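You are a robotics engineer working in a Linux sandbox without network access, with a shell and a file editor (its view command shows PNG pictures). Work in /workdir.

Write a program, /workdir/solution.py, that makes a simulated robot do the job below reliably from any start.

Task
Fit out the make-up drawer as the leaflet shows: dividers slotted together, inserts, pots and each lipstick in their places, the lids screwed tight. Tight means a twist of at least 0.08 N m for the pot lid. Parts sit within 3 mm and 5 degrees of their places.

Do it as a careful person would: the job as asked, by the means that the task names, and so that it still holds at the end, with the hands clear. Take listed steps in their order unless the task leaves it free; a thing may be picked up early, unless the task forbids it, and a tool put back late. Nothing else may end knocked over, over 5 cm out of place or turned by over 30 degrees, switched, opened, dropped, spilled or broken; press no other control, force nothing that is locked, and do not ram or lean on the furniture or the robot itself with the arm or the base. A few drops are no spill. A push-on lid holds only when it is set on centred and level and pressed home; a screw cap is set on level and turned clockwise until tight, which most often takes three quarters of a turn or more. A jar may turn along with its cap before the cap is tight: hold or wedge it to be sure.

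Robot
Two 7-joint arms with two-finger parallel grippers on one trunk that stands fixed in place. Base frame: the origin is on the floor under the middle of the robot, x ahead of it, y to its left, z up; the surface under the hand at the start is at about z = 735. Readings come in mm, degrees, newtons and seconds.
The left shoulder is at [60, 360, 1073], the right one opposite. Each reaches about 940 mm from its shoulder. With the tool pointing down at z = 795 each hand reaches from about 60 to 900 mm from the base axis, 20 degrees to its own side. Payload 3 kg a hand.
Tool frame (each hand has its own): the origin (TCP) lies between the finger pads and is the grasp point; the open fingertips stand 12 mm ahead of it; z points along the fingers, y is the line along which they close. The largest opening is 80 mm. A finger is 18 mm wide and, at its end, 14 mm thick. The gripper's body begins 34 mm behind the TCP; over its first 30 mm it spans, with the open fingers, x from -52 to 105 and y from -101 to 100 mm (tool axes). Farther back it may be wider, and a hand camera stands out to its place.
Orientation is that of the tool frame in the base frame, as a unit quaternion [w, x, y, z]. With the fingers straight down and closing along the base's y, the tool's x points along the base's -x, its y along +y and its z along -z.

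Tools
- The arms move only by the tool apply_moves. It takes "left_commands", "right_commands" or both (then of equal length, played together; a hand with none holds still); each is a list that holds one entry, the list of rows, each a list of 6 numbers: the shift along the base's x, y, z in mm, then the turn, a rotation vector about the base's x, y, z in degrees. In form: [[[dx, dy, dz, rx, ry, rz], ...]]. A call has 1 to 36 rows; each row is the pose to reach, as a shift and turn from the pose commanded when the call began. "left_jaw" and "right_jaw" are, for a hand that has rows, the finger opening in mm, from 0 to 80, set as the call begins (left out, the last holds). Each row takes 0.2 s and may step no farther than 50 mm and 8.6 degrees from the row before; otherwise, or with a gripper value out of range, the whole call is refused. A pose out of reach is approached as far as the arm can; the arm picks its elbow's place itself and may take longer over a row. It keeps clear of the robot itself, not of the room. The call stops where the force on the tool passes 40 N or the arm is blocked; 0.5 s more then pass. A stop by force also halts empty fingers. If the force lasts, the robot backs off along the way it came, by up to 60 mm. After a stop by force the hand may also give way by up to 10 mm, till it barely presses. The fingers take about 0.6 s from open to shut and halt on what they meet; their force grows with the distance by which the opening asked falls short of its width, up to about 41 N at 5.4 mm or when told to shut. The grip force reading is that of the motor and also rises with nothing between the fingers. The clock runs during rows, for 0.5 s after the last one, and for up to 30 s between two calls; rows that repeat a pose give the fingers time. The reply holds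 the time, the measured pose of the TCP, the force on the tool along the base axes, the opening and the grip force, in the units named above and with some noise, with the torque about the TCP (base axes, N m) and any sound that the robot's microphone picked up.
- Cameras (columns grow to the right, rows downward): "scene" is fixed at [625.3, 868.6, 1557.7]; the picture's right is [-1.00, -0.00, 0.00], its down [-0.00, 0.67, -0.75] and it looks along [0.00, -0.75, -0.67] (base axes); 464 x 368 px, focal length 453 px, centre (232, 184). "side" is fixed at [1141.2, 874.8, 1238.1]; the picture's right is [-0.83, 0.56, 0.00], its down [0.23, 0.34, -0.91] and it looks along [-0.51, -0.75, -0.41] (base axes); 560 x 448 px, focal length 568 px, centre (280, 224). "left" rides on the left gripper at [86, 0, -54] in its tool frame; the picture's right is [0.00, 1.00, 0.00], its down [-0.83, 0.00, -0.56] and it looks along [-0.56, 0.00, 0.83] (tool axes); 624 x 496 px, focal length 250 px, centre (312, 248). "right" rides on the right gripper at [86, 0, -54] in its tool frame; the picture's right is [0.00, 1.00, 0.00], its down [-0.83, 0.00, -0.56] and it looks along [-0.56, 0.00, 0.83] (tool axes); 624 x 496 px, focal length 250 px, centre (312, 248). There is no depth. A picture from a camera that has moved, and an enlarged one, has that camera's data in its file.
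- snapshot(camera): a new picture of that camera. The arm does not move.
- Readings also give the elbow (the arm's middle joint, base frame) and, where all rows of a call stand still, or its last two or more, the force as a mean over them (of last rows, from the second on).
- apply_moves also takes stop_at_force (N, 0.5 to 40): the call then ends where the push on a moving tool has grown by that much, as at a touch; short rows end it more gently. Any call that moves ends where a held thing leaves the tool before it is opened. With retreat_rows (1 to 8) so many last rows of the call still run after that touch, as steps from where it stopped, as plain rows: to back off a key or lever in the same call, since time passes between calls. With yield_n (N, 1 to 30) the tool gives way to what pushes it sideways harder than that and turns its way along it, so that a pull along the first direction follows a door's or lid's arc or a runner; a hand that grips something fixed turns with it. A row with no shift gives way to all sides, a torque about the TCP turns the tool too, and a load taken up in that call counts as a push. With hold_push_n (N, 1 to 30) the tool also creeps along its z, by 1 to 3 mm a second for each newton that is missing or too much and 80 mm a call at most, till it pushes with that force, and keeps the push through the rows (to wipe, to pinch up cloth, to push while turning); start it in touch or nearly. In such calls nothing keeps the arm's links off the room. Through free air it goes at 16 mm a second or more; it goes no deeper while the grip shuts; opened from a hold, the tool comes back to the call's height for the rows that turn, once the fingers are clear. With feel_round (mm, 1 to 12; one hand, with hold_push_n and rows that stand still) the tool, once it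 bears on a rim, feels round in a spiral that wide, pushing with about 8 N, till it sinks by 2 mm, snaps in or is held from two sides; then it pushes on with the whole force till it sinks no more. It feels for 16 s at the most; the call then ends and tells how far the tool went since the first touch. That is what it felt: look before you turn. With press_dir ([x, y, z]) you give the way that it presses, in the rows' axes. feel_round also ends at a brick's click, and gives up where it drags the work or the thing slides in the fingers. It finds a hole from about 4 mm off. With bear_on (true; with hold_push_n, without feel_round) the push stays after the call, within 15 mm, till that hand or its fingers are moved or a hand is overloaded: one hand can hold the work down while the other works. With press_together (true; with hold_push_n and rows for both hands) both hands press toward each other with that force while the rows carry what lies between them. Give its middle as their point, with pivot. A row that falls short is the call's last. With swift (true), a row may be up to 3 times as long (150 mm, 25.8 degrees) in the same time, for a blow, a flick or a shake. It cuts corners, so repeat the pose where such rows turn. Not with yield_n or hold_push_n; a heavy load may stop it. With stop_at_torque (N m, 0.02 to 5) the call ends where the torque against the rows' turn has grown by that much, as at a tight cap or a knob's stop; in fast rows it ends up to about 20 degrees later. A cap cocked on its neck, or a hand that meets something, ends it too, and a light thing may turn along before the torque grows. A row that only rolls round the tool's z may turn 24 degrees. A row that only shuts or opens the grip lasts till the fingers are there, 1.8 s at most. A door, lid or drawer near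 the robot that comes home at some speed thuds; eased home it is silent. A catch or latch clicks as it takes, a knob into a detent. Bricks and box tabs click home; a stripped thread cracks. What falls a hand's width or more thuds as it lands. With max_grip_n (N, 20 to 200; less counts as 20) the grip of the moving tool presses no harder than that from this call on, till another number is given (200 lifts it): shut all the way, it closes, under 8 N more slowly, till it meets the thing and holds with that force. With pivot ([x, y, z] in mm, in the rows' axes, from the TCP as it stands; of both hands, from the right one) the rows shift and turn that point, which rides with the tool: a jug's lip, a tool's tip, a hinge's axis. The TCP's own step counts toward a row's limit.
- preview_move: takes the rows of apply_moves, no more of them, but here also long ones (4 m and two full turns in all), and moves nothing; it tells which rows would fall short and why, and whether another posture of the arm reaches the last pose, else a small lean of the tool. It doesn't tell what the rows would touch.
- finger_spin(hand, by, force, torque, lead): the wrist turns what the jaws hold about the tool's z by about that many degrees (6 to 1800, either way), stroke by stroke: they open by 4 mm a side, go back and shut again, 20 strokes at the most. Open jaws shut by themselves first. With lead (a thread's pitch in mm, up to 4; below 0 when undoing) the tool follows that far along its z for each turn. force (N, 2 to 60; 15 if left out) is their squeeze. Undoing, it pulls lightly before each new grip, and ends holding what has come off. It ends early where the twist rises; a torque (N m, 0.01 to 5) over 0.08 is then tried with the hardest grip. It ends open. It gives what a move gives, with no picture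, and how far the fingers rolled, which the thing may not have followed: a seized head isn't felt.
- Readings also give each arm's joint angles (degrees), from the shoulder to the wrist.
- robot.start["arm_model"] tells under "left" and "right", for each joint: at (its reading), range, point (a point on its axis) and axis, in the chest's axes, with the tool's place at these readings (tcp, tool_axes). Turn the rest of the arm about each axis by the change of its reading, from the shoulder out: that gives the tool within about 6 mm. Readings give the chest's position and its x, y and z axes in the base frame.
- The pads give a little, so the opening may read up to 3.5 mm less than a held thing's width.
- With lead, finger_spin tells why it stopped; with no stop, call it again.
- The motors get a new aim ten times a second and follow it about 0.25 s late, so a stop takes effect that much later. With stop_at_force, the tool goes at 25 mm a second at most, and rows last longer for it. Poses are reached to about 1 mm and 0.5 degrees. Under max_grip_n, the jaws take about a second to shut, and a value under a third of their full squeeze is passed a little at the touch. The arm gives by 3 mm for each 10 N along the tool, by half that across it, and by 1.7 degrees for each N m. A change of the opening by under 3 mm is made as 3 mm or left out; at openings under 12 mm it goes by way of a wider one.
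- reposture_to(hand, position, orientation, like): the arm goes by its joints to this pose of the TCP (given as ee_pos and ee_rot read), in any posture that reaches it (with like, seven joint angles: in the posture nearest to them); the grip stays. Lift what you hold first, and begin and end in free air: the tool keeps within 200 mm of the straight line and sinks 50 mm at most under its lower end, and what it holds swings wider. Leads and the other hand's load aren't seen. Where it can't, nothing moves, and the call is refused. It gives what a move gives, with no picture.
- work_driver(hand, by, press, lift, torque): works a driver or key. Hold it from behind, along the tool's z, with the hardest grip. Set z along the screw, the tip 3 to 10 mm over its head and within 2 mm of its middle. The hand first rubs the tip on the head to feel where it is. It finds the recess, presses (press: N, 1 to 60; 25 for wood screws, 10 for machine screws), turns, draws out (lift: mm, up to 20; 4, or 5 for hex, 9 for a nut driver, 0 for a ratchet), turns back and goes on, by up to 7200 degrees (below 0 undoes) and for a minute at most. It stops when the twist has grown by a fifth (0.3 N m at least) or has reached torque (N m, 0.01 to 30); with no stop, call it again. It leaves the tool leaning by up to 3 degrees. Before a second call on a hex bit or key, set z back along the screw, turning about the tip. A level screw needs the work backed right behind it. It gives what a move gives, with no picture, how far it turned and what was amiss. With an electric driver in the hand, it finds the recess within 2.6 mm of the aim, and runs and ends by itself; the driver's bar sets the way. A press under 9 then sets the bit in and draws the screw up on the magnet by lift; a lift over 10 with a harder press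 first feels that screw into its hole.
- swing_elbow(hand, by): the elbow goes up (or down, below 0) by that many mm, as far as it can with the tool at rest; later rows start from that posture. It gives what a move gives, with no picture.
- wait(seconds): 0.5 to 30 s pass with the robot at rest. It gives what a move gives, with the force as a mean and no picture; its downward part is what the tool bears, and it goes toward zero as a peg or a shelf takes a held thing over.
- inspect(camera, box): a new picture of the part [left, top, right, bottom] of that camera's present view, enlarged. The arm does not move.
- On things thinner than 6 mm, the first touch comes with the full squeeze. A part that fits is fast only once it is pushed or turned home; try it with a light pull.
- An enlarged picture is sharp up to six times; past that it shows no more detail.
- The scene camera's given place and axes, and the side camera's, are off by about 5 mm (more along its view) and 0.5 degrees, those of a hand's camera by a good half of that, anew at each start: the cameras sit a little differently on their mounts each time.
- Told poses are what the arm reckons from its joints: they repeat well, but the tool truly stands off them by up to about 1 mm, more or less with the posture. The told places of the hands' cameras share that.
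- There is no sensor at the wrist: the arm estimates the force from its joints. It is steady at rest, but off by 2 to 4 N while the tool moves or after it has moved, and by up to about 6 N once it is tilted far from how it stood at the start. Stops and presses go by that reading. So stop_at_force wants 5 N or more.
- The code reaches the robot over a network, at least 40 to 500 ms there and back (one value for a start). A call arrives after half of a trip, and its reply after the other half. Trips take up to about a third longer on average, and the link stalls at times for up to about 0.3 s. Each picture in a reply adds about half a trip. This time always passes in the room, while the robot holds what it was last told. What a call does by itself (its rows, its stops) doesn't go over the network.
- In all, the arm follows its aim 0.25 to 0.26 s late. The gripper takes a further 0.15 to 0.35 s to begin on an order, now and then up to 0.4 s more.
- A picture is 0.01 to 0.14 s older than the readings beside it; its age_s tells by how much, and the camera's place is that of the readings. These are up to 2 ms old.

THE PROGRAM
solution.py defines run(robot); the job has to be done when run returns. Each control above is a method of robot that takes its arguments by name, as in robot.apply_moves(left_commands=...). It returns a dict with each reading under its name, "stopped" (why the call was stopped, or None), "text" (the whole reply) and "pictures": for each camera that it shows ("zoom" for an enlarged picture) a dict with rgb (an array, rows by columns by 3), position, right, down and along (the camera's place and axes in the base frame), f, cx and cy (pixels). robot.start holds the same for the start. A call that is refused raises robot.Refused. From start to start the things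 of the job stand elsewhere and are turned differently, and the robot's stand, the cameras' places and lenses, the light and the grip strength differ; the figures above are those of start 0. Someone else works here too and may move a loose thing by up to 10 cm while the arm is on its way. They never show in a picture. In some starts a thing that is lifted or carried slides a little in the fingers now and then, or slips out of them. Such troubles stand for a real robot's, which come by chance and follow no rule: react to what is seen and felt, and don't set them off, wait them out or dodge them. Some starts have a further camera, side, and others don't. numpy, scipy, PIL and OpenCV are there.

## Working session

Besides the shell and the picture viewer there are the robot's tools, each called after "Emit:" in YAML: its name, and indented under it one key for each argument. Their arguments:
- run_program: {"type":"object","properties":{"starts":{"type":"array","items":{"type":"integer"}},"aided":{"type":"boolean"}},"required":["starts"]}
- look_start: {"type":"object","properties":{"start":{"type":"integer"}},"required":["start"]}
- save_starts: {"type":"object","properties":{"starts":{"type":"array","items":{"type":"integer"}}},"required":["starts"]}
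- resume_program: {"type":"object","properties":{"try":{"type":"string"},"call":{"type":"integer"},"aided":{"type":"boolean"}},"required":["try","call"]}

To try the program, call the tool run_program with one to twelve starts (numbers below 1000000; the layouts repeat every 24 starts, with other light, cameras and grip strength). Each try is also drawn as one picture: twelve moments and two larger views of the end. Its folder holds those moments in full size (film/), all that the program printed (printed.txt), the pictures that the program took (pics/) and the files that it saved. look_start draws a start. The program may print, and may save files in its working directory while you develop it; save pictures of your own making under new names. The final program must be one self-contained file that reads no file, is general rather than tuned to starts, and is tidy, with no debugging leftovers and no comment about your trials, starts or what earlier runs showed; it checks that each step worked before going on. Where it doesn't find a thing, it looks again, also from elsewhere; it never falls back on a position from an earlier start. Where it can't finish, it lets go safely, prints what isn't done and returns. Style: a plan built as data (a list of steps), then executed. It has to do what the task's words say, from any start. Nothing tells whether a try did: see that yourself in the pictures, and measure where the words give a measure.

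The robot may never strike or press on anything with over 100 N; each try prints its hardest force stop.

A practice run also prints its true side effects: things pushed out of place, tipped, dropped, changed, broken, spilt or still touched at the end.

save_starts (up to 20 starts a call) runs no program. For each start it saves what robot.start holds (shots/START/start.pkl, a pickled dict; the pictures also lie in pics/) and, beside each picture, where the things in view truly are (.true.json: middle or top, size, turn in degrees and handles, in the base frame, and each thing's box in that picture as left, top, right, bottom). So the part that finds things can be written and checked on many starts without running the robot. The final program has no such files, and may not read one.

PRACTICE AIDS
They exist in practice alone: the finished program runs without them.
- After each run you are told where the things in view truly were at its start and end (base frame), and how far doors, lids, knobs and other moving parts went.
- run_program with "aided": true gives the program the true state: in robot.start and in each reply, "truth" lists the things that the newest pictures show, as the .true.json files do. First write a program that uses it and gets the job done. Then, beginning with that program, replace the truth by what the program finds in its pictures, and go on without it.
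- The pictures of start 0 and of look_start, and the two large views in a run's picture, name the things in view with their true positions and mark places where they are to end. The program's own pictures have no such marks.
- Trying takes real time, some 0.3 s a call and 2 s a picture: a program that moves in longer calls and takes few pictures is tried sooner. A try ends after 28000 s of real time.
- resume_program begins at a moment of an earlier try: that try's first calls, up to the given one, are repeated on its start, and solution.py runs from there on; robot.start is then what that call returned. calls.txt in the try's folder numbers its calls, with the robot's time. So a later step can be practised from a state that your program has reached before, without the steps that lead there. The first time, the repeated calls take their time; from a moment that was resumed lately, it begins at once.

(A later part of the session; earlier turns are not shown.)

```bash
cd /workdir; ls; wc -l src/*; cat src/0_head.py src/a_geom.py src/b_shapes.py
```

```text
dev.py
dims.py
exp.py
explib.py
fitlib.py
m1.py
m2.py
mk.py
mkpic.py
mkres.py
mont.py
ortho.py
pics
rep.sh
runs
shots
show.py
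solution.py
src
start0
sub.py
t1.py
t10.py
t11.py
t12.py
t13.py
t14.py
t15.py
t16.py
t2.py
t20.py
t21.py
t22.py
t23.py
t24.py
t24b.py
t25.py
t26.py
t27.py
t28.py
t29.py
t3.py
t30.py
t31.py
t32.py
t33.py
t34.py
t35.py
t36.py
t37.py
t38.py
t39.py
t4.py
t40.py
t41.py
t42.py
t43.py
t44.py
t45.py
t46.py
t47.py
t48.py
t5.py
t6.py
t7.py
t8.py
t9.py
tmp
truth.py
x_a.py
x_b.py
x_c.py
x_d.py
x_dev.py
x_div.py
x_drop.py
x_e.py
x_f.py
x_g.py
x_h.py
x_hold.py
x_i.py
x_q.py
x_run.py
x_slip.py
x_survey.py
x_t.py
    38 src/0_head.py
   220 src/a_geom.py
   183 src/b_shapes.py
   206 src/c_vision.py
   102 src/d_detect.py
   147 src/d_locate.py
   171 src/e_arm.py
   338 src/f_scene.py
   370 src/g_handle.py
   114 src/g_pass.py
   349 src/h_job.py
    54 src/i_plan.py
  2292 total
"""Fit out the make-up drawer: dividers, inserts, lipsticks, pots and lids, in the leaflet's order.

Lengths are in mm, angles in degrees, forces in newtons. Poses are 4 x 4 matrices in the base frame.
The drawer's frame lies under the middle of its floor, x to the right and y to the back as seen from the knob.
"""
import copy
import heapq
import itertools
from collections import namedtuple
from contextlib import suppress
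from functools import cached_property, lru_cache

import cv2
import numpy as np
from numpy.linalg import inv, norm
from scipy import ndimage
from scipy.optimize import least_squares
from scipy.spatial.transform import Rotation

TABLE = 735.0
HIGH = TABLE + 315
FLOOR, RIM, PANEL = 6.0, 52.3, 68.5
DIVIDER_HEIGHT, POT_HEIGHT = 28.0, 36.0
GRID = FLOOR + DIVIDER_HEIGHT
LID_HEIGHT, LID_RESTING, LID_SEATED, THREAD = 15.0, 30.7, 26.1, 1.9
RACK_FLOOR, RACK_RIBS, RACK_SLOTS = 10.0, 18.5, (-70, -35, 0, 35, 70)
FINGERTIP = 12.3
MOUNT_SIGMA = np.array([3, 3, 6, 0.35, 0.35, 0.35])

# Hue with its leeway, then the ranges of saturation and value, all after white balance.
COLOURS = {
    'pink': ((353, 24), (0.12, 0.6), (0.3, 2)), 'teal': ((183, 16), (0.25, 2), (0.05, 2)),
    'purple': ((305, 30), (0.22, 2), (0, 0.55)), 'pale': ((50, 90), (-1, 0.18), (0.68, 2)),
    'red': ((356, 10), (0.55, 2), (0.15, 2)), 'orange': ((20, 9), (0.55, 2), (0.3, 2)),
    'blue': ((223, 14), (0.45, 2), (0.1, 2)), 'black': ((0, 400), (-1, 0.55), (-1, 0.24)),
    'gold': ((45, 13), (0.33, 2), (0.2, 2)), 'wood': ((32, 14), (0.4, 2), (0.05, 2)),
    'lit wood': ((37, 11), (0.18, 0.7), (0.58, 2)),
}
# ---------------------------------------------------------------- geometry

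def frame(x=0.0, y=0.0, z=0.0, yaw=0.0):
    """An upright pose as a 4 x 4 matrix."""
    c, s = np.cos(np.radians(yaw)), np.sin(np.radians(yaw))
    return np.array([[c, -s, 0, x], [s, c, 0, y], [0, 0, 1, z], [0, 0, 0, 1.0]])


def twist(v):
    """The pose for a shift v[:3] and a rotation vector v[3:]."""
    pose = np.eye(4)
    pose[:3, :3] = Rotation.from_rotvec(v[3:], degrees=True).as_matrix()
    pose[:3, 3] = v[:3]
    return pose


def untwist(pose):
    return np.r_[pose[:3, 3], Rotation.from_matrix(pose[:3, :3]).as_rotvec(degrees=True)]


def apply(pose, points):
    return np.asarray(points, float) @ pose[:3, :3].T + pose[:3, 3]


def raised(pose, dz):
    return frame(z=dz) @ pose


def at_height(pose, z):
    return raised(pose, z - pose[2, 3])


def wrap(angle, period=360.0):
    return (angle + period / 2) % period - period / 2


def bearing(v):
    return np.degrees(np.arctan2(v[1], v[0]))


def yaw_of(pose):
    return bearing(pose[:, 0])


def tilt_of(pose):
    return np.degrees(np.arccos(np.clip(pose[2, 2], -1, 1)))


def levelled(pose, z):
    return frame(pose[0, 3], pose[1, 3], z, yaw_of(pose))


def apart(a, b):
    """Distance over the ground between two poses."""
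    return norm(a[:2, 3] - b[:2, 3])


def nearest_twin(pose, like, period):
    """Of the turns of a pose that look alike, the one nearest to another pose."""
    turn = yaw_of(inv(pose) @ like)
    return pose @ frame(yaw=turn - wrap(turn, period) if period else turn)


def tool_pose(x, y, z, heading, pitch=0.0):
    """Fingers down, the camera looking along the heading; pitch swings the fingertips that way."""
    return frame(x, y, z, heading) @ twist([0, 0, 0, 0, 180 - pitch, 0])


def heading_of(tool):
    return bearing(tool[:, 1]) - 90


def pitch_of(tool):
    return np.degrees(np.arctan2(-tool[2, 0], -tool[2, 2]))


# The turns that bring each side of a box to the top.
FACES = [twist([0, 0, 0, *turn]) for turn in ((0, 0, 0), (180, 0, 0), (90, 0, 0), (-90, 0, 0), (0, 90, 0), (0, -90, 0))]


def rectangle(x0, x1, y0, y1):
    return np.array([[x0, y0], [x1, y0], [x1, y1], [x0, y1]], float)


def square(half, x=0.0, y=0.0):
    return rectangle(x - half, x + half, y - half, y + half)


def disc(radius, sides=16):
    a = np.arange(sides) * 2 * np.pi / sides
    return radius * np.c_[np.cos(a), np.sin(a)]


def outline_normals(polygon):
    d = np.roll(polygon, -1, 0) - polygon
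    return np.c_[d[:, 1], -d[:, 0]] / (norm(d, axis=1, keepdims=True) + 1e-9)


def gap(a, b):
    """Clearance between two convex polygons, below zero where they overlap."""
    axes = np.vstack([outline_normals(a), outline_normals(b)])
    pa, pb = a @ axes.T, b @ axes.T
    return np.maximum(pa.min(0) - pb.max(0), pb.min(0) - pa.max(0)).max()


def hull(points):
    return cv2.convexHull(np.asarray(points, np.float32)[:, :2].copy())[:, 0].astype(float)


class Solid:
    """A convex prism: a counter-clockwise outline between two heights."""

    def __init__(self, outline, z0, z1):
        n = outline_normals(outline)
        self.planes = np.vstack([np.c_[n, np.zeros(len(n)), (n * outline).sum(1)], [0, 0, 1, z1], [0, 0, -1, -z0]])
        self.corners = np.vstack([np.c_[outline, np.full(len(outline), z)] for z in (z0, z1)])

    def moved(self, pose):
        other = copy.copy(self)
        normals = self.planes[:, :3] @ pose[:3, :3].T
        other.planes, other.corners = np.c_[normals, self.planes[:, 3] + normals @ pose[:3, 3]], apply(pose, self.corners)
        return other

    def depth(self, points):
        """How far inside each point lies, below zero outside."""
        return (self.planes[:, 3] - points @ self.planes[:, :3].T).min(-1)

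    def front(self, points, eye, grow=0.0):
        """The share of the way from each point to the eye at which it last leaves the solid, zero if it misses it."""
        room = self.planes[:, 3] + grow - points @ self.planes[:, :3].T
        rate = (eye - points) @ self.planes[:, :3].T
        t = room / np.where(abs(rate) < 1e-9, 1e-9, rate)
        enter = np.where(rate <= -1e-9, t, 0).max(1)
        leave = np.where(rate > -1e-9, t, 1).min(1)
        return leave * (enter < leave)


def ring(outline, z):
    corners = np.c_[outline, np.full(len(outline), z)]
    return list(zip(corners, np.roll(corners, -1, 0)))


def posts(outline, z0, z1):
    return [((x, y, z0), (x, y, z1)) for x, y in outline]


def rounded(outline, z0, z1, radius):
    """The solid and the edges of a prism whose edges are rounded off. Each edge comes with its bulge."""
    normals = np.c_[outline_normals(outline), np.zeros(len(outline))]
    mitres = (normals + np.roll(normals, 1, 0)) / (1 + (normals * np.roll(normals, 1, 0)).sum(1, keepdims=True))
    core, edges = outline - radius * mitres[:, :2], []
    for z, out, up in ((z0 + radius, 0.71, -0.71), (z1 - radius, 0.42, 0.91)):
        for (a, b), bulge in zip(ring(core, z), (normals * out + [0, 0, up]) * radius):
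            edges.append((a + bulge, b + bulge, bulge))
    if len(outline) == 4:
        edges += [(a + bulge, b + bulge, bulge)
                  for (a, b), bulge in zip(posts(core, z0 + radius, z1 - radius), mitres * radius * 0.707)]
    return Solid(outline - 0.3 * radius * mitres[:, :2], z0, z1 - 0.3 * radius), edges


class Shape:
    """A body: its solids, and points along the edges that a camera can see on it. plain leaves out the finest edges."""

    def __init__(self, solids, edges=(), step=2.0):
        self.solids = solids
        self.corners = np.vstack([s.corners for s in solids])
        self.size, self.middle = np.ptp(self.corners, axis=0), (self.corners.min(0) + self.corners.max(0)) / 2
        samples = []
        for edge in edges:
            a, b, bulge = np.array((*edge, (0, 0, 0))[:3], float)
            length = norm(b - a)
            count, trim = max(1, int(length / step)), min(1.0 / length, 0.2)
            shares = trim + (1 - 2 * trim) * (np.arange(count) + 0.5) / count
            samples += [(a + share * (b - a), (b - a) / length, bulge) for share in shares]
        self.points, self.tangents, self.bulges = np.reshape(samples, (-1, 3, 3)).transpose(1, 0, 2)
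        self.plain = self

    @cached_property
    def skin(self):
        """Points spread over the body's surface, and the area that each stands for as seen along each axis."""
        counts = np.maximum(2, np.rint(self.size / ((self.size.prod() / self.size).sum() / 130) ** 0.5)).astype(int)
        points, areas = [], []
        for axis in np.eye(3):
            ticks = [((np.arange(count) + 0.5) / count - 0.5) * size for size, count in zip(self.size, counts)]
            for foot in itertools.product(*[[0] if along else tick for tick, along in zip(ticks, axis)]):
                line = self.middle + foot + np.linspace(-0.5, 0.5, 60)[:, None] * axis * self.size
                inside = line[self.depth(np.eye(4), line) > -0.01]
                points += [*inside[:1], *inside[-1:]]
                areas += [axis * (self.size / counts).prod() / (self.size / counts)] * (len(points) - len(areas))
        return np.array(points), np.array(areas)

    def plus(self, other, pose):
        """This shape with another one set into it."""
        both = Shape(self.solids + [s.moved(pose) for s in other.solids])
        both.points = np.vstack([self.points, apply(pose, other.points)])
        both.tangents = np.vstack([self.tangents, other.tangents @ pose[:3, :3].T])
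        both.bulges = np.vstack([self.bulges, other.bulges @ pose[:3, :3].T])
        return both

    def seen_from(self, pose, eye):
        """Where the edge points appear: a rounded edge that forms the outline is seen where the view grazes it."""
        side = np.cross(self.tangents, self.points - apply(inv(pose), eye))
        side /= norm(side, axis=1, keepdims=True)
        lean, radius = (side * self.bulges).sum(1, keepdims=True), norm(self.bulges, axis=1, keepdims=True)
        grazed = (abs(lean) > 0.707 * radius) | (radius > 3)
        return apply(pose, self.points + grazed * (np.sign(lean) * radius * side - self.bulges))

    def hides(self, pose, points, eye, grow):
        back = inv(pose)
        points, eye = apply(back, points), apply(back, eye)
        return np.any([s.front(points, eye, grow) > 0 for s in self.solids], axis=0)

    def depth(self, pose, points):
        points = apply(inv(pose), points)
        return np.max([s.depth(points) for s in self.solids], axis=0)

    def footprint(self, pose):
        return hull(apply(pose, self.corners))


# ---------------------------------------------------------------- the things (origins under their middles)

def drawer_shape():
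    inner, outer, panel = rectangle(-126, 126, -94, 94), rectangle(-138, 138, -106, 106), rectangle(-148, 148, -120, -106)
    edges = ring(inner, FLOOR) + ring(inner, RIM) + ring(outer, RIM)[1:] + ring(panel, PANEL)
    grooves = [frame(x, 94 * s, 0, 90 * s) for x in (-64, 0, 64) for s in (-1, 1)]
    grooves += [frame(126 * s, y, 0, 90 - 90 * s) for y in (-32, 32) for s in (-1, 1)]
    for groove in grooves:
        sides = posts([(0, -2.35), (0, 2.35)], FLOOR, RIM) + ring(rectangle(0, 4.2, -2.35, 2.35), RIM)[:3]
        edges += [apply(groove, side) for side in sides]
    walls = [rectangle(-138, -126, -106, 106), rectangle(126, 138, -106, 106),
             rectangle(-126, 126, 94, 106), rectangle(-126, 126, -106, -94)]
    solids = [Solid(w, 0, RIM - 0.01) for w in walls] + [Solid(panel, 0, PANEL), Solid(inner, 0, FLOOR),
                                                         Solid(rectangle(-12, 12, -148, -120), 22, 46)]
    return Shape(solids, edges, 4.0)


def divider_shape(half, notches, pose):
    """A plate with notches half way down from its upper edge, turned to a pose."""
    ends = [-half] + [x + s * 2.25 for x in notches for s in (-1, 1)] + [half]
    lines = [((1.2 - half, 0), (half - 1.2, 0))] + [((x, 1.2), (x, 14)) for x in (-half, half)]
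    lines += [((x - 2.25, 13.5), (x + 2.25, 13.5)) for x in notches]
    corners, solids = [(-half, 1.2), (half, 1.2), (1.2 - half, 0), (half - 1.2, 0)], [Solid(rectangle(-half, half, -2, 2), 0, 13.5)]
    for x0, x1 in zip(ends[::2], ends[1::2]):
        lines += [((x0 + 1.2, 28), (x1 - 1.2, 28)), ((x0, 14), (x0, 26)), ((x1, 14), (x1, 26))]
        corners += [(x0 + 1.2, 28), (x1 - 1.2, 28), (x0, 26.6), (x1, 26.6)]
        solids.append(Solid(rectangle(x0, x1, -2, 2), 13, DIVIDER_HEIGHT))
    edges = [((x0, y, z0), (x1, y, z1)) for (x0, z0), (x1, z1) in lines for y in (-2, 2)]
    tips = [((x, y, z), (x, y + 0.3, z)) for x, z in corners for y in np.arange(-1.2, 1.1, 0.3)]
    shape, plain = (Shape([s.moved(pose) for s in solids], apply(pose, lines), 4.0) for lines in (edges + tips, edges))
    shape.plain = plain
    return shape


def rack_shape():
    base = rectangle(-65, 65, -84.5, 84.5)
    ribs = [rectangle(-65, 65, y - 8.4, y + 8.4) for y in RACK_SLOTS]
    edges = ring(base, 0) + ring(base, RACK_FLOOR) + [e for rib in ribs for e in ring(rib, RACK_RIBS)]
    return Shape([Solid(base, 0, RACK_FLOOR)] + [Solid(rib, 0, RACK_RIBS) for rib in ribs], edges, 4.0)


def stand_shape():
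    low, high = rectangle(-28.3, 28.3, -28.3, 0), rectangle(-28.3, 28.3, 0, 28.3)
    edges = ring(square(28.3), 0.3) + ring(high, 39.7) + [e for k, e in enumerate(ring(low, 32.8)) if k != 2]
    edges += posts(low[:2], 0, 33) + posts(high[2:], 0, 40)
    for x, y in itertools.product((-13.5, 13.5), repeat=2):
        edges += ring(square(9.15, x, y), 40 if y > 0 else 33)
    return Shape([Solid(low, 0, 32.8), Solid(high, 0, 39.7)], edges)


def caddy_shape():
    edges = ring(square(28.3), 0.3) + ring(square(28.3), 37.4) + ring(square(25.5), 37.4) + posts(square(27.8), 0, 38)
    return Shape([Solid(square(27.8), 0, 37.4)], edges)


def pad_shape():
    body, edges = rounded(square(28.5), 0, 32.2, 1.5)
    solids, angles = [body], np.linspace(0.3, np.pi - 0.3, 7)
    for y, side in itertools.product((-18.4, 0, 18.4), (-1, 1)):
        for x, radius in ((27.5, 7.2), (25.5, 9.2)):
            arc = [(side * x, y + radius * np.cos(a), 32 + radius * np.sin(a)) for a in angles]
            edges += zip(arc, arc[1:])
        edges.append(((-25.5, y + 9.2 * side, 32), (25.5, y + 9.2 * side, 32), (0, 9.2 * side, 0)))
    solids += [Solid(disc(9.2, 12), -25.5, 25.5).moved(twist([0, y, 32, 0, 90, 0])) for y in (-18.4, 0, 18.4)]
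    return Shape(solids, edges)


def pot_shape():
    edges = ring(square(27.1), 0.3) + ring(square(26.9), 25.3) + posts(square(26.9), 0, 25)
    edges += ring(disc(13.4, 36), POT_HEIGHT) + ring(disc(16.1, 36), 26)
    return Shape([Solid(square(26.9), 0, 25.3), Solid(disc(16), 0, POT_HEIGHT)], edges)


def lipstick_shape():
    (base, base_edges), (cap, cap_edges) = rounded(square(8.5), 0, 18, 1.3), rounded(square(8.45), 18, 50, 1.3)
    return Shape([base, cap], base_edges[:4] + base_edges[8:] + cap_edges, 1.5)


def lid_shape():
    edges = ring(disc(19.85, 48), 0.2) + ring(disc(17.5, 48), 0.2) + ring(disc(19.1, 48), 14.6)
    return Shape([Solid(disc(19.8), 0, 13.6), Solid(disc(19), 0, 14.6)], edges)


def leaflet_shape():
    """A board that leans back by 30 degrees, its origin under the middle of its lower edge."""
    face = np.array([(-211, 0, 2), (211, 0, 2), (211, 152, 265), (-211, 152, 265)], float)
    board = Solid(rectangle(-211, 211, 0, 155), 0, 265)
    board.planes = np.vstack([board.planes, [0, -0.866, 0.5, 1]])
    return Shape([board], list(zip(face, np.roll(face, -1, 0))), 8.0)


@lru_cache
def hand_shape(opening, whole=False):
    """The gripper in its tool frame, as it blocks its camera's view, or whole, with the camera and the wrist."""
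    solids = [Solid(rectangle(-22, 22, -101, 101), -110, -34)]
    for s in (-1, 1):
        for y0, y1, z0, z1 in ((0, 14.5, -10, 12), (5, 21, -20, -10), (11, 27, -34, -20)):
            solids.append(Solid(rectangle(-10, 10, *sorted((s * (opening / 2 + y0), s * (opening / 2 + y1)))), z0, z1))
    if whole:
        solids += [Solid(rectangle(-54, 108, -27, 27), -130, -44), Solid(disc(85, 12), -290, -130)]
    return Shape(solids)


@lru_cache
def hand_points(opening):
    """Points on the skin of the gripper, its camera and the wrist, in the tool frame."""
    half = opening / 2
    finger = [(x, s * (half + y), z) for s in (-1, 1) for x in (-9, -3, 3, 9)
              for y, z in ((0, -4), (0, 4), (0, 12), (7, 12), (14, 12), (14.5, 4), (14.5, -8), (21, -18), (27, -26))]
    body = itertools.product((-19, -6, 6, 19), np.linspace(-101, 101, 21), (-34, -100))
    profile = [*np.linspace((76, -59), (94, -48), 4), *np.linspace((98, -53), (110, -69), 4), *lattice((-28, -40, -52), [-44.5])]
    camera = [(x, y, z) for y in (-22, -11, 0, 11, 22) for x, z in profile]
    wrist = [(x, y, z) for x, y in disc(85, 12) for z in (-130, -180, -230)]
    return np.array(finger + list(body) + camera + wrist, float)


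def lattice(x, y):
    return np.array(list(itertools.product(x, y)), float)


def blob(colour, inside, outside, heights):
    """Marks of a body that has one colour within a radius and not beyond another."""
    core = np.vstack([disc(inside * k / 3, 4 * k) for k in (1, 2, 3)])
    return [(colour, z, core, 1 / len(heights)) for z in heights] + [(colour, heights[0], disc(outside), -1)]


def leaflet_marks():
    """Pale paper around three rows of three drawings."""
    marks = [('pale', z, lattice(range(-195, 200, 15), [0.577 * z]), 0.25) for z in (12, 86)]
    for z in (47, 123, 199):
        paper, drawings = lattice((-200, -190, -76, -60, 60, 76, 190, 200), [0.577 * z]), lattice((-136, 0, 136), (-8, 8))
        marks += [('pale', z, paper, 0.2), ('pale', z, drawings + [0, 0.577 * z], -0.36)]
    return marks


def rack_marks():
    comb = [(x, y) for y in RACK_SLOTS for x in range(-120, 121, 12) if abs(x) < 90 or y > 0]
    around = [(x, y) for x in (-112, 112) for y in RACK_SLOTS[:3]] + list(lattice(range(-60, 61, 30), (-105, 105)))
    return [('wood', z, np.array(comb, float), 1 / 2) for z in (34, 22)] + [('wood', 34, np.array(around, float), -0.7)]


def stand_marks():
    bars = [(a, b) for a in (-25.5, 0, 25.5) for b in range(-24, 25, 6)]
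    return [('pale', 36, np.array(bars + [(b, a) for a, b in bars]), 1.3), ('pale', 36, square(13.5), -0.4),
            ('pale', 36, disc(46), -1)]


def lipstick_marks(colour):
    return blob(colour, 5, 16, (46, 35, 24)) + [('gold', 6, disc(7, 8), 0.4)]


# period: the turn after which a thing looks the same, 0 if it is round.
# marks: (colour, height, points, weight) that tell it from its surroundings when it stands on the table.
# hold: the width and height of the part to grip from above, how deep to grip it, at which headings, how far off its middle.
# box: the size of the block at its foot that can be gripped from any other side.
# coats: the colours that it shows however it lies, on what share of its skin, between which heights.
Kind = namedtuple('Kind', 'name shape period marks hold box coats', defaults=(None,) * 4)
Hold = namedtuple('Hold', 'width top depths headings offsets', defaults=((0,),))
Coat = namedtuple('Coat', 'colour share low high', defaults=(0.8, 0, 99))
ENDS, SQUARE, DIAGONAL, ANY = (0, 180), range(0, 360, 90), range(45, 360, 90), range(0, 360, 45)
BEECH = (Coat('lit wood', 0.55), Coat('wood', 0.45))
DRAWER = Kind('drawer', drawer_shape(), 360)
LEAFLET = Kind('leaflet', leaflet_shape(), 360, leaflet_marks())
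RACK = Kind('rack', rack_shape(), 360, rack_marks())
LONG = Kind('long divider', divider_shape(129.5, (-64, 0, 64), np.eye(4)), 180, None,
            Hold(4, 28, (17, 10), ENDS, (45,)), (259, 4, 28), BEECH)
SHORT = Kind('short divider', divider_shape(97.5, (-32, 32), twist([0, 0, DIVIDER_HEIGHT, 180, 0, 0])), 180, None,
             Hold(4, 28, (17, 10), ENDS, (12,)), (195, 4, 28), BEECH)
CADDY = Kind('pin caddy', caddy_shape(), 90, blob('teal', 26, 44, (36, 22)),
             Hold(57, 38, (18, 8), SQUARE), (57, 57, 38), (Coat('teal'),))
PAD = Kind('ring pad', pad_shape(), 180, blob('purple', 25, 44, (32, 20)),
           Hold(57, 36, (20, 7), SQUARE), (57, 57, 32), (Coat('purple'),))
STAND = Kind('lipstick stand', stand_shape(), 360, stand_marks(),
             Hold(57, 36, (18, 7), SQUARE), (57, 57, 33), (Coat('pale', 0.45),))
POT = Kind('pot', pot_shape(), 90, blob('pink', 24, 43, (25, 14)),
           Hold(32, 36, (8.5,), DIAGONAL), (55, 55, 26), (Coat('pink'),))
LID = Kind('lid', lid_shape(), 0, blob('gold', 17, 27, (14,)),
           Hold(40, 15, (12.5, 9), ANY, (5, -5)), (40, 40, 15), (Coat('gold', 0.7),))
RED, ORANGE, BLACK, BLUE = (Kind(f'{colour} lipstick', lipstick_shape(), 90, lipstick_marks(colour), Hold(16, 50, (19, 13), SQUARE),
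                                 (17, 17, 50), (Coat(colour, 0.7, 18), Coat('gold', 0.35, 0, 18)))
                            for colour in ('red', 'orange', 'black', 'blue'))
DIVIDERS = (LONG, SHORT)
STOCK = ((POT, 4), (CADDY, 1), (PAD, 1), (STAND, 1), (RED, 1), (ORANGE, 1), (BLUE, 1), (BLACK, 1), (LID, 4))
```

```bash
cd /workdir; cat src/c_vision.py src/d_detect.py
```

```text
# ---------------------------------------------------------------- pictures and edge fitting

class View:
    """A picture with its camera. blockers: (shape, pose) pairs that stood in the way when it was taken."""

    def __init__(self, picture, mount=None, white=255.0):
        self.rgb, self.white = picture['rgb'], white
        u, _, vt = np.linalg.svd(np.array([picture['right'], picture['down'], picture['along']], float).T)
        self.told = np.eye(4)
        self.told[:3, :3], self.told[:3, 3] = u @ vt, picture['position']
        self.pose = self.told if mount is None else self.told @ mount
        self.focal = picture['f']
        self.centre = np.array([picture['cx'], picture['cy']]) - 0.5
        self.blockers = []

    @cached_property
    def tone(self):
        """The picture with its dark parts lifted, so that edges in shade count too."""
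        return 16 * np.sqrt(self.rgb.astype(np.float32) + 8)

    @cached_property
    def grain(self):
        """The edge strength that noise alone gives."""
        smooth = self.tone[:-8:2] + self.tone[1:-7:2] + self.tone[3:-5:2] + self.tone[5:-3:2] + self.tone[6:-2:2]
        return np.median(norm(smooth[::4, 2:] - smooth[::4, :-2], axis=2)) / 10

    @lru_cache(48)
    def likeness(self, colour):
        """How much each pixel looks like a colour, from 0 to 1."""
        (hue, width), saturations, values = COLOURS[colour]
        h, s, v = cv2.split(cv2.cvtColor((self.rgb / self.white).astype(np.float32), cv2.COLOR_RGB2HSV))
        like = np.maximum(np.clip(2.5 - 2 * abs(wrap(h - hue)) / width, 0, 1), np.clip(2 - s / 0.035, 0, 1))
        for channel, (low, high) in ((s, saturations), (v, values)):
            like *= np.clip(np.minimum(channel - low, high - channel) / 0.1 + 0.5, 0, 1)
        return like

    @property
    def eye(self):
        return self.pose[:3, 3]

    def local(self, points):
        return (points - self.eye) @ self.pose[:3, :3]

    def project(self, points, nearest=1e-3):
        q = self.local(points)
        return self.centre + self.focal * q[..., :2] / np.maximum(q[..., 2:], nearest)

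    def meets(self, uv, z):
        """Where the rays through some pixels meet a level plane."""
        rays = np.c_[(uv - self.centre) / self.focal, np.ones(len(uv))] @ self.pose[:3, :3].T
        return self.eye + rays * (z - self.eye[2]) / np.minimum(rays[:, 2:], -1e-3)

    def shows(self, points, others=(), border=4):
        """Which points lie in the picture with nothing known in front of them."""
        uv = self.project(points)
        seen = ((uv > border) & (uv < np.array(self.rgb.shape[1::-1]) - 1 - border)).all(-1) & (self.local(points)[:, 2] > 14)
        for shape, pose in self.blockers + list(others):
            box = self.project(apply(pose, shape.corners))
            near = seen & ((uv > box.min(0) - 8) & (uv < box.max(0) + 8)).all(-1)
            if near.any():
                seen[near] = ~shape.hides(pose, points[near], self.eye, 0.8)
        return seen


def pixels(image, uv):
    uv = uv.astype(np.float32)
    return cv2.remap(image, uv[..., 0], uv[..., 1], cv2.INTER_LINEAR, borderMode=cv2.BORDER_REPLICATE)


class Probe:
    """The edge strength of one view along lines that cross a shape's visible edges."""

    def __init__(self, view, shape, pose, reach, others):
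        points, tangents = shape.seen_from(pose, view.eye), shape.tangents @ pose[:3, :3].T
        self.view = view
        self.used = view.shows(points, others) & ~shape.hides(pose, points, view.eye, -0.3)
        points, tangents = points[self.used], tangents[self.used]
        self.count = len(points)
        if not self.count:
            return
        self.uv = view.project(points)
        along = view.project(points + 0.2 * tangents) - self.uv
        along /= norm(along, axis=1, keepdims=True) + 1e-9
        self.normal = along[:, ::-1] * [-1, 1]
        self.scale = view.focal / view.local(points)[:, 2]
        self.step = np.maximum(1.0, self.scale * reach / 40)
        self.half = int(np.ceil(max(2, (reach * self.scale / self.step).max())))
        across = np.arange(-self.half - 2, self.half + 3)[None, :, None] * (self.normal * self.step[:, None])[:, None]
        line = np.mean([pixels(view.tone, (self.uv + k * along)[:, None] + across) for k in (-3, -1.5, 0, 1.5, 3)], 0)
        self.strength = norm(line[:, 2:] - line[:, :-2], axis=2) / 2

    def slopes(self, points, pivot):
        """Pixels across each edge per mm and degree that the body moves in the pivot frame."""
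        q = self.view.local(points)
        pull = np.c_[self.normal, -(self.normal * q[:, :2]).sum(1) / q[:, 2]] * (self.view.focal / q[:, 2:])
        pull = pull @ self.view.pose[:3, :3].T @ pivot[:3, :3]
        return np.c_[pull, np.radians(np.cross(apply(inv(pivot), points), pull))]

    def peaks(self, reach):
        """The best edge on each line: its offset in pixels and whether it stands out."""
        g = self.strength
        offsets = np.arange(-self.half, self.half + 1) * self.step[:, None]
        limit = np.maximum(reach * self.scale, 2)[:, None]
        merit = g[:, 1:-1] * (g[:, 1:-1] >= g[:, 2:]) * (g[:, 1:-1] > g[:, :-2])
        merit = merit * np.exp(-(offsets / limit) ** 2) * (abs(offsets) <= limit)
        rows, k = np.arange(len(g)), merit.argmax(1)
        a, b, c = g[rows, k], g[rows, k + 1], g[rows, k + 2]
        shift = np.clip(0.5 * (a - c) / np.minimum(a - 2 * b + c, -1e-6), -1, 1)
        return offsets[rows, k] + shift * self.step, (merit[rows, k] > 0) & (b > max(1.5, 2.4 * self.view.grain))


Fit = namedtuple('Fit', 'pose score count')


def vote(shape, pose, views, spans, pivot, others):
    """The pose within the spans, six half-ranges in the pivot frame, whose edges gather most contrast."""
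    radius = norm(apply(inv(pivot) @ pose, shape.points), axis=1).mean()
    travel = np.asarray(spans, float) * np.r_[1, 1, 1, [np.radians(radius)] * 3]
    grain = max(0.5, travel.max() / 10)
    axes = [np.linspace(-s, s, 2 * int(np.ceil(t / grain)) + 1) for s, t in zip(spans, travel)]
    moves = np.stack(np.meshgrid(*axes, indexing='ij'), -1).reshape(-1, 6).astype(np.float32)
    total = np.zeros(len(moves))
    for view in views:
        probe = Probe(view, shape, pose, norm(travel) + 1, others)
        if probe.count:
            keep = np.arange(0, probe.count, probe.count // 400 + 1)
            slopes = (probe.slopes(apply(pose, shape.points[probe.used]), pivot) / probe.step[:, None])[keep]
            g = probe.strength[keep]
            g = ndimage.gaussian_filter1d(g / (g + 8), 0.4 * grain * np.median(probe.scale / probe.step), axis=1)
            index = np.clip(np.rint(moves @ slopes.T.astype(np.float32)).astype(np.int32) + probe.half + 1, 0, g.shape[1] - 1)
            total += g[np.arange(len(keep)), index].sum(1) * probe.count / len(keep)
    total *= 1 - 0.004 * ((moves / np.maximum(spans, 1e-6)) ** 2).sum(1)
    return pivot @ twist(moves[total.argmax()]) @ inv(pivot) @ pose if total.any() else pose


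def fit(shape, pose, views, sigma, spans=None, pivot=None, others=(), mount_sigma=None, reaches=(2.0, 1.2, 0.8, 0.8)):
    """Fit a shape's edges to pictures.

    sigma tells how free the pose is along and about the axes of the pivot frame (the pose itself unless given).
    With mount_sigma the views' common camera mount is fitted too. The score is the share of visible edge points
    that have an edge under them."""
    offset = np.eye(4) if pivot is None else inv(pose) @ pivot
    if spans is not None:
        pose = vote(shape, pose, views, spans, pose @ offset, others)
    prior = 1 / np.maximum(np.r_[sigma, np.zeros(6) if mount_sigma is None else mount_sigma], 1e-4) ** 2
    moved, score, count = np.zeros(12), 0.0, 0
    for reach in reaches:
        slopes, misses, floors, count = [], [], [], 0
        for view in views:
            probe = Probe(view, shape, pose, reach, others)
            if probe.count:
                points = apply(pose, shape.points[probe.used])
                miss, found = probe.peaks(reach)
                both = np.c_[probe.slopes(points, pose @ offset), -probe.slopes(points, view.pose)]
                slopes.append((both / probe.scale[:, None])[found])
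                misses.append((miss / probe.scale)[found])
                floors.append(0.5 / probe.scale[found])
                count += probe.count
        if sum(map(len, misses)) < 8:
            return Fit(pose, 0.0, count)
        slopes, misses, floors = np.vstack(slopes), np.concatenate(misses), np.concatenate(floors)
        step = np.zeros(12)
        for _ in range(5):
            noise = np.hypot(0.25, floors)
            weight = 1 / (1 + ((misses - slopes @ step) / np.hypot(0.25 * reach, floors)) ** 2) / noise ** 2 / 4
            step = np.linalg.solve((slopes.T * weight) @ slopes + np.diag(prior), slopes.T @ (weight * misses) - prior * moved)
        moved += step
        pose = pose @ offset @ twist(step[:6]) @ inv(offset)
        if mount_sigma is not None:
            for view in views:
                view.pose = view.pose @ twist(step[6:])
        score = (abs(misses - slopes @ step) < np.hypot(0.45, floors)).sum() / count
    return Fit(pose, score, count)


def contrast(shape, pose, views, others):
    """How strong the edges are that lie right under a shape's own, from 0 to 1. Faint reflections count for little."""
    strengths = [[0.0]]
    for probe in (Probe(view, shape, pose, 1.0, others) for view in views):
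        if probe.count:
            offsets = np.arange(-probe.half - 1, probe.half + 2) * (probe.step / np.hypot(0.5 * probe.scale, 1))[:, None]
            strengths.append((probe.strength * np.exp(-offsets ** 2)).max(1))
    strengths = np.concatenate(strengths)
    return np.mean(strengths / (strengths + 16))


def calibrate(views, drawer):
    """Fit the drawer together with the mount of the camera that took the views. Gives the fit and the mount."""
    singles = [(v, fit(DRAWER.shape, drawer, [v], [5, 5, 5, 0, 0, 1], [20, 20, 0, 0, 0, 2], reaches=(4, 3, 2)))
               for v in views]
    points = DRAWER.shape.points[::40]
    sightings = [(v, v.local(apply(f.pose, points))) for v, f in singles if f.score > 0.5 and f.count > 200]

    def misses(p):
        errors = [p[:6] / MOUNT_SIGMA / 3, p[6:] / 100]
        for view, seen in sightings:
            q = apply(inv(view.told @ twist(p[:6])) @ drawer @ frame(p[6], p[7], 0, p[8]), points)
            errors.append(np.cross(q, seen / norm(seen, axis=1, keepdims=True)).ravel() / len(points) ** 0.5)
        return np.concatenate(errors)

    p = least_squares(misses, np.zeros(9), loss='soft_l1', f_scale=0.3).x
    for view in views:
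        view.pose = view.told @ twist(p[:6])
    found = fit(DRAWER.shape, drawer @ frame(p[6], p[7], 0, p[8]), views, [3, 3, 0, 0, 0, 1],
                mount_sigma=MOUNT_SIGMA / 2, reaches=(2.5, 1.5, 1.0, 0.8, 0.8))
    return found, inv(views[0].told) @ views[0].pose
# ---------------------------------------------------------------- finding things

def ground(centre, half, step, z):
    """A level square grid of points around a centre."""
    ticks = np.arange(-int(half / step), int(half / step) + 1) * step
    x, y = np.meshgrid(centre[0] + ticks, centre[1] + ticks)
    return np.dstack([x, y, np.full(x.shape, z)])


def summits(score, count, spacing):
    """Indices of the highest peaks of a map that lie at least so many cells apart."""
    score, found = score.copy(), []
    rows, columns = np.indices(score.shape)
    for _ in range(count):
        i = np.unravel_index(score.argmax(), score.shape)
        found.append(i)
        score[np.hypot(rows - i[0], columns - i[1]) < spacing] = -np.inf
    return found


def spot_drawer(view):
    """The best fit of the drawer in one picture, tried wherever a pale rim encloses a dark patch of the right size."""
    pale = cv2.morphologyEx(cv2.GaussianBlur(view.rgb.min(2), (0, 0), 0.7), cv2.MORPH_CLOSE, np.ones((3, 3)))
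    guesses = []
    for level in range(40, 220, 12):
        dark = cv2.morphologyEx((pale < level).astype(np.uint8), cv2.MORPH_OPEN, np.ones((5, 5)))
        for contour in cv2.findContours(dark, cv2.RETR_LIST, cv2.CHAIN_APPROX_NONE)[0]:
            if len(contour) > 80:
                patch = view.meets(contour[:, 0], TABLE + RIM)[:, :2].astype(np.float32)
                (x, y), (a, b), angle = cv2.minAreaRect(patch)
                guess = frame(x, y, TABLE, angle + 90 * (b > a))
                if 170 < max(a, b) < 280 and 110 < min(a, b) < 215 and cv2.contourArea(patch) > 0.75 * a * b:
                    guesses.append((a * b, guess))
    fits, tried = [Fit(np.eye(4), 0.0, 0)], []
    for _, guess in sorted(guesses, key=lambda g: -g[0]):
        if all(apart(guess, other) > 15 for other in tried):
            tried.append(guess)
            fits += [fit(DRAWER.shape, guess @ frame(yaw=turn), [view], [10, 10, 5, 0, 0, 5], spans=[36, 36, 0, 0, 0, 6],
                         reaches=(5, 3, 2, 2)) for turn in (0, 180)]
    return max(fits, key=lambda f: f.score * (f.count > 300))


def white_of(views, drawer):
    """The colour that the drawer's white rim has in a camera's pictures."""
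    rim = apply(drawer, [(x, y, RIM) for x in (-132, 132) for y in range(-90, 91, 10)])
    samples = [pixels(v.rgb, v.project(rim)[None])[0][v.shows(rim)] for v in views]
    return np.median(np.vstack(samples + [[210, 210, 210]]), 0)


def colour_map(views, colour, grid, others):
    """How much each point of a level grid has a colour, as a mean over the views that show it."""
    total, weights, coarse = 0, 0.2, grid[2::5, 2::5]
    corners = np.array([(0, 0), (-1, 0), (-1, -1), (0, -1)]) % len(grid)
    for view in views:
        seen = view.shows(coarse.reshape(-1, 3), others).reshape(coarse.shape[:2])
        if seen.any():
            weight = seen * np.minimum(1, 400 / norm(coarse - view.eye, axis=2)) ** 2
            weight = cv2.resize(weight.astype(np.float32), grid.shape[:2])
            warp = cv2.getPerspectiveTransform(view.project(grid[tuple(corners.T)], -np.inf).astype(np.float32),
                                               corners[:, ::-1].astype(np.float32))
            total += weight * cv2.warpPerspective(view.likeness(colour), warp, grid.shape[:2])
            weights += weight
    return total / weights + np.zeros(grid.shape[:2], np.float32)


def scan(kind, views, centre, half, step, yaws, count, taken, others):
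    """The poses around a centre where a kind's marks match best, with their scores, keeping off the taken outlines."""
    margin = step * int(max(abs(m[2]).max() for m in kind.marks) * 1.42 / step + 1)
    grid = ground(centre, half + margin, step, TABLE)
    layers = {(colour, z): colour_map(views, colour, grid + [0, 0, z], others) for colour, z in {m[:2] for m in kind.marks}}
    scores, pad = np.zeros((len(yaws), len(grid), len(grid)), np.float32), int(margin / step)
    for score, yaw in zip(scores, yaws):
        for colour, z, points, weight in kind.marks:
            kernel = np.zeros((2 * pad + 1, 2 * pad + 1), np.float32)
            columns, rows = np.rint(points @ frame(yaw=yaw)[:2, :2].T / step).astype(int).T + pad
            np.add.at(kernel, (rows, columns), weight / len(points))
            score += cv2.filter2D(layers[colour, z], -1, kernel)
    best = scores.max(0)
    for outline in taken:
        cv2.fillConvexPoly(best, np.rint((outline - grid[0, 0, :2]) / step).astype(np.int32), -1)
    best[norm(grid[..., :2] - centre[:2], axis=2) > half] = -1
    return [(frame(*grid[i][:2], TABLE, yaws[scores[:, i[0], i[1]].argmax()]), best[i])
            for i in summits(best, count, 0.7 * margin / step)]


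def runs_crosswise(pose, views):
    """Whether the rolls on top of the pad run along the y of this pose."""
    top = apply(pose, ground((0, 0), 20, 2.0, 35))
    patches = [pixels(view.tone, view.project(top)).mean(2) for view in views]
    return sum(p.mean(0).std() - p.mean(1).std() for p in patches) > 0


def settle(kind, pose, views, others=()):
    """The best edge fit of an upright thing whose place is roughly known and whose turn is not."""
    corners = apply(pose, kind.shape.corners)
    views = sorted((v for v in views if v.shows(corners, others).mean() > 0.2), key=lambda v: norm(v.eye - corners.mean(0)))[:5]
    fits = [fit(kind.shape, pose @ frame(yaw=yaw), views, [3, 3, 0, 0, 0, 5], [6, 6, 0, 0, 0, 10], others=others)
            for yaw in range(0, kind.period or 1, 18)]
    found = max(fits, key=lambda f: f.score)
    if kind is PAD and runs_crosswise(found.pose, views):
        return fit(kind.shape, found.pose @ frame(yaw=90), views, [3, 3, 0, 0, 0, 5], others=others)
    return found
```

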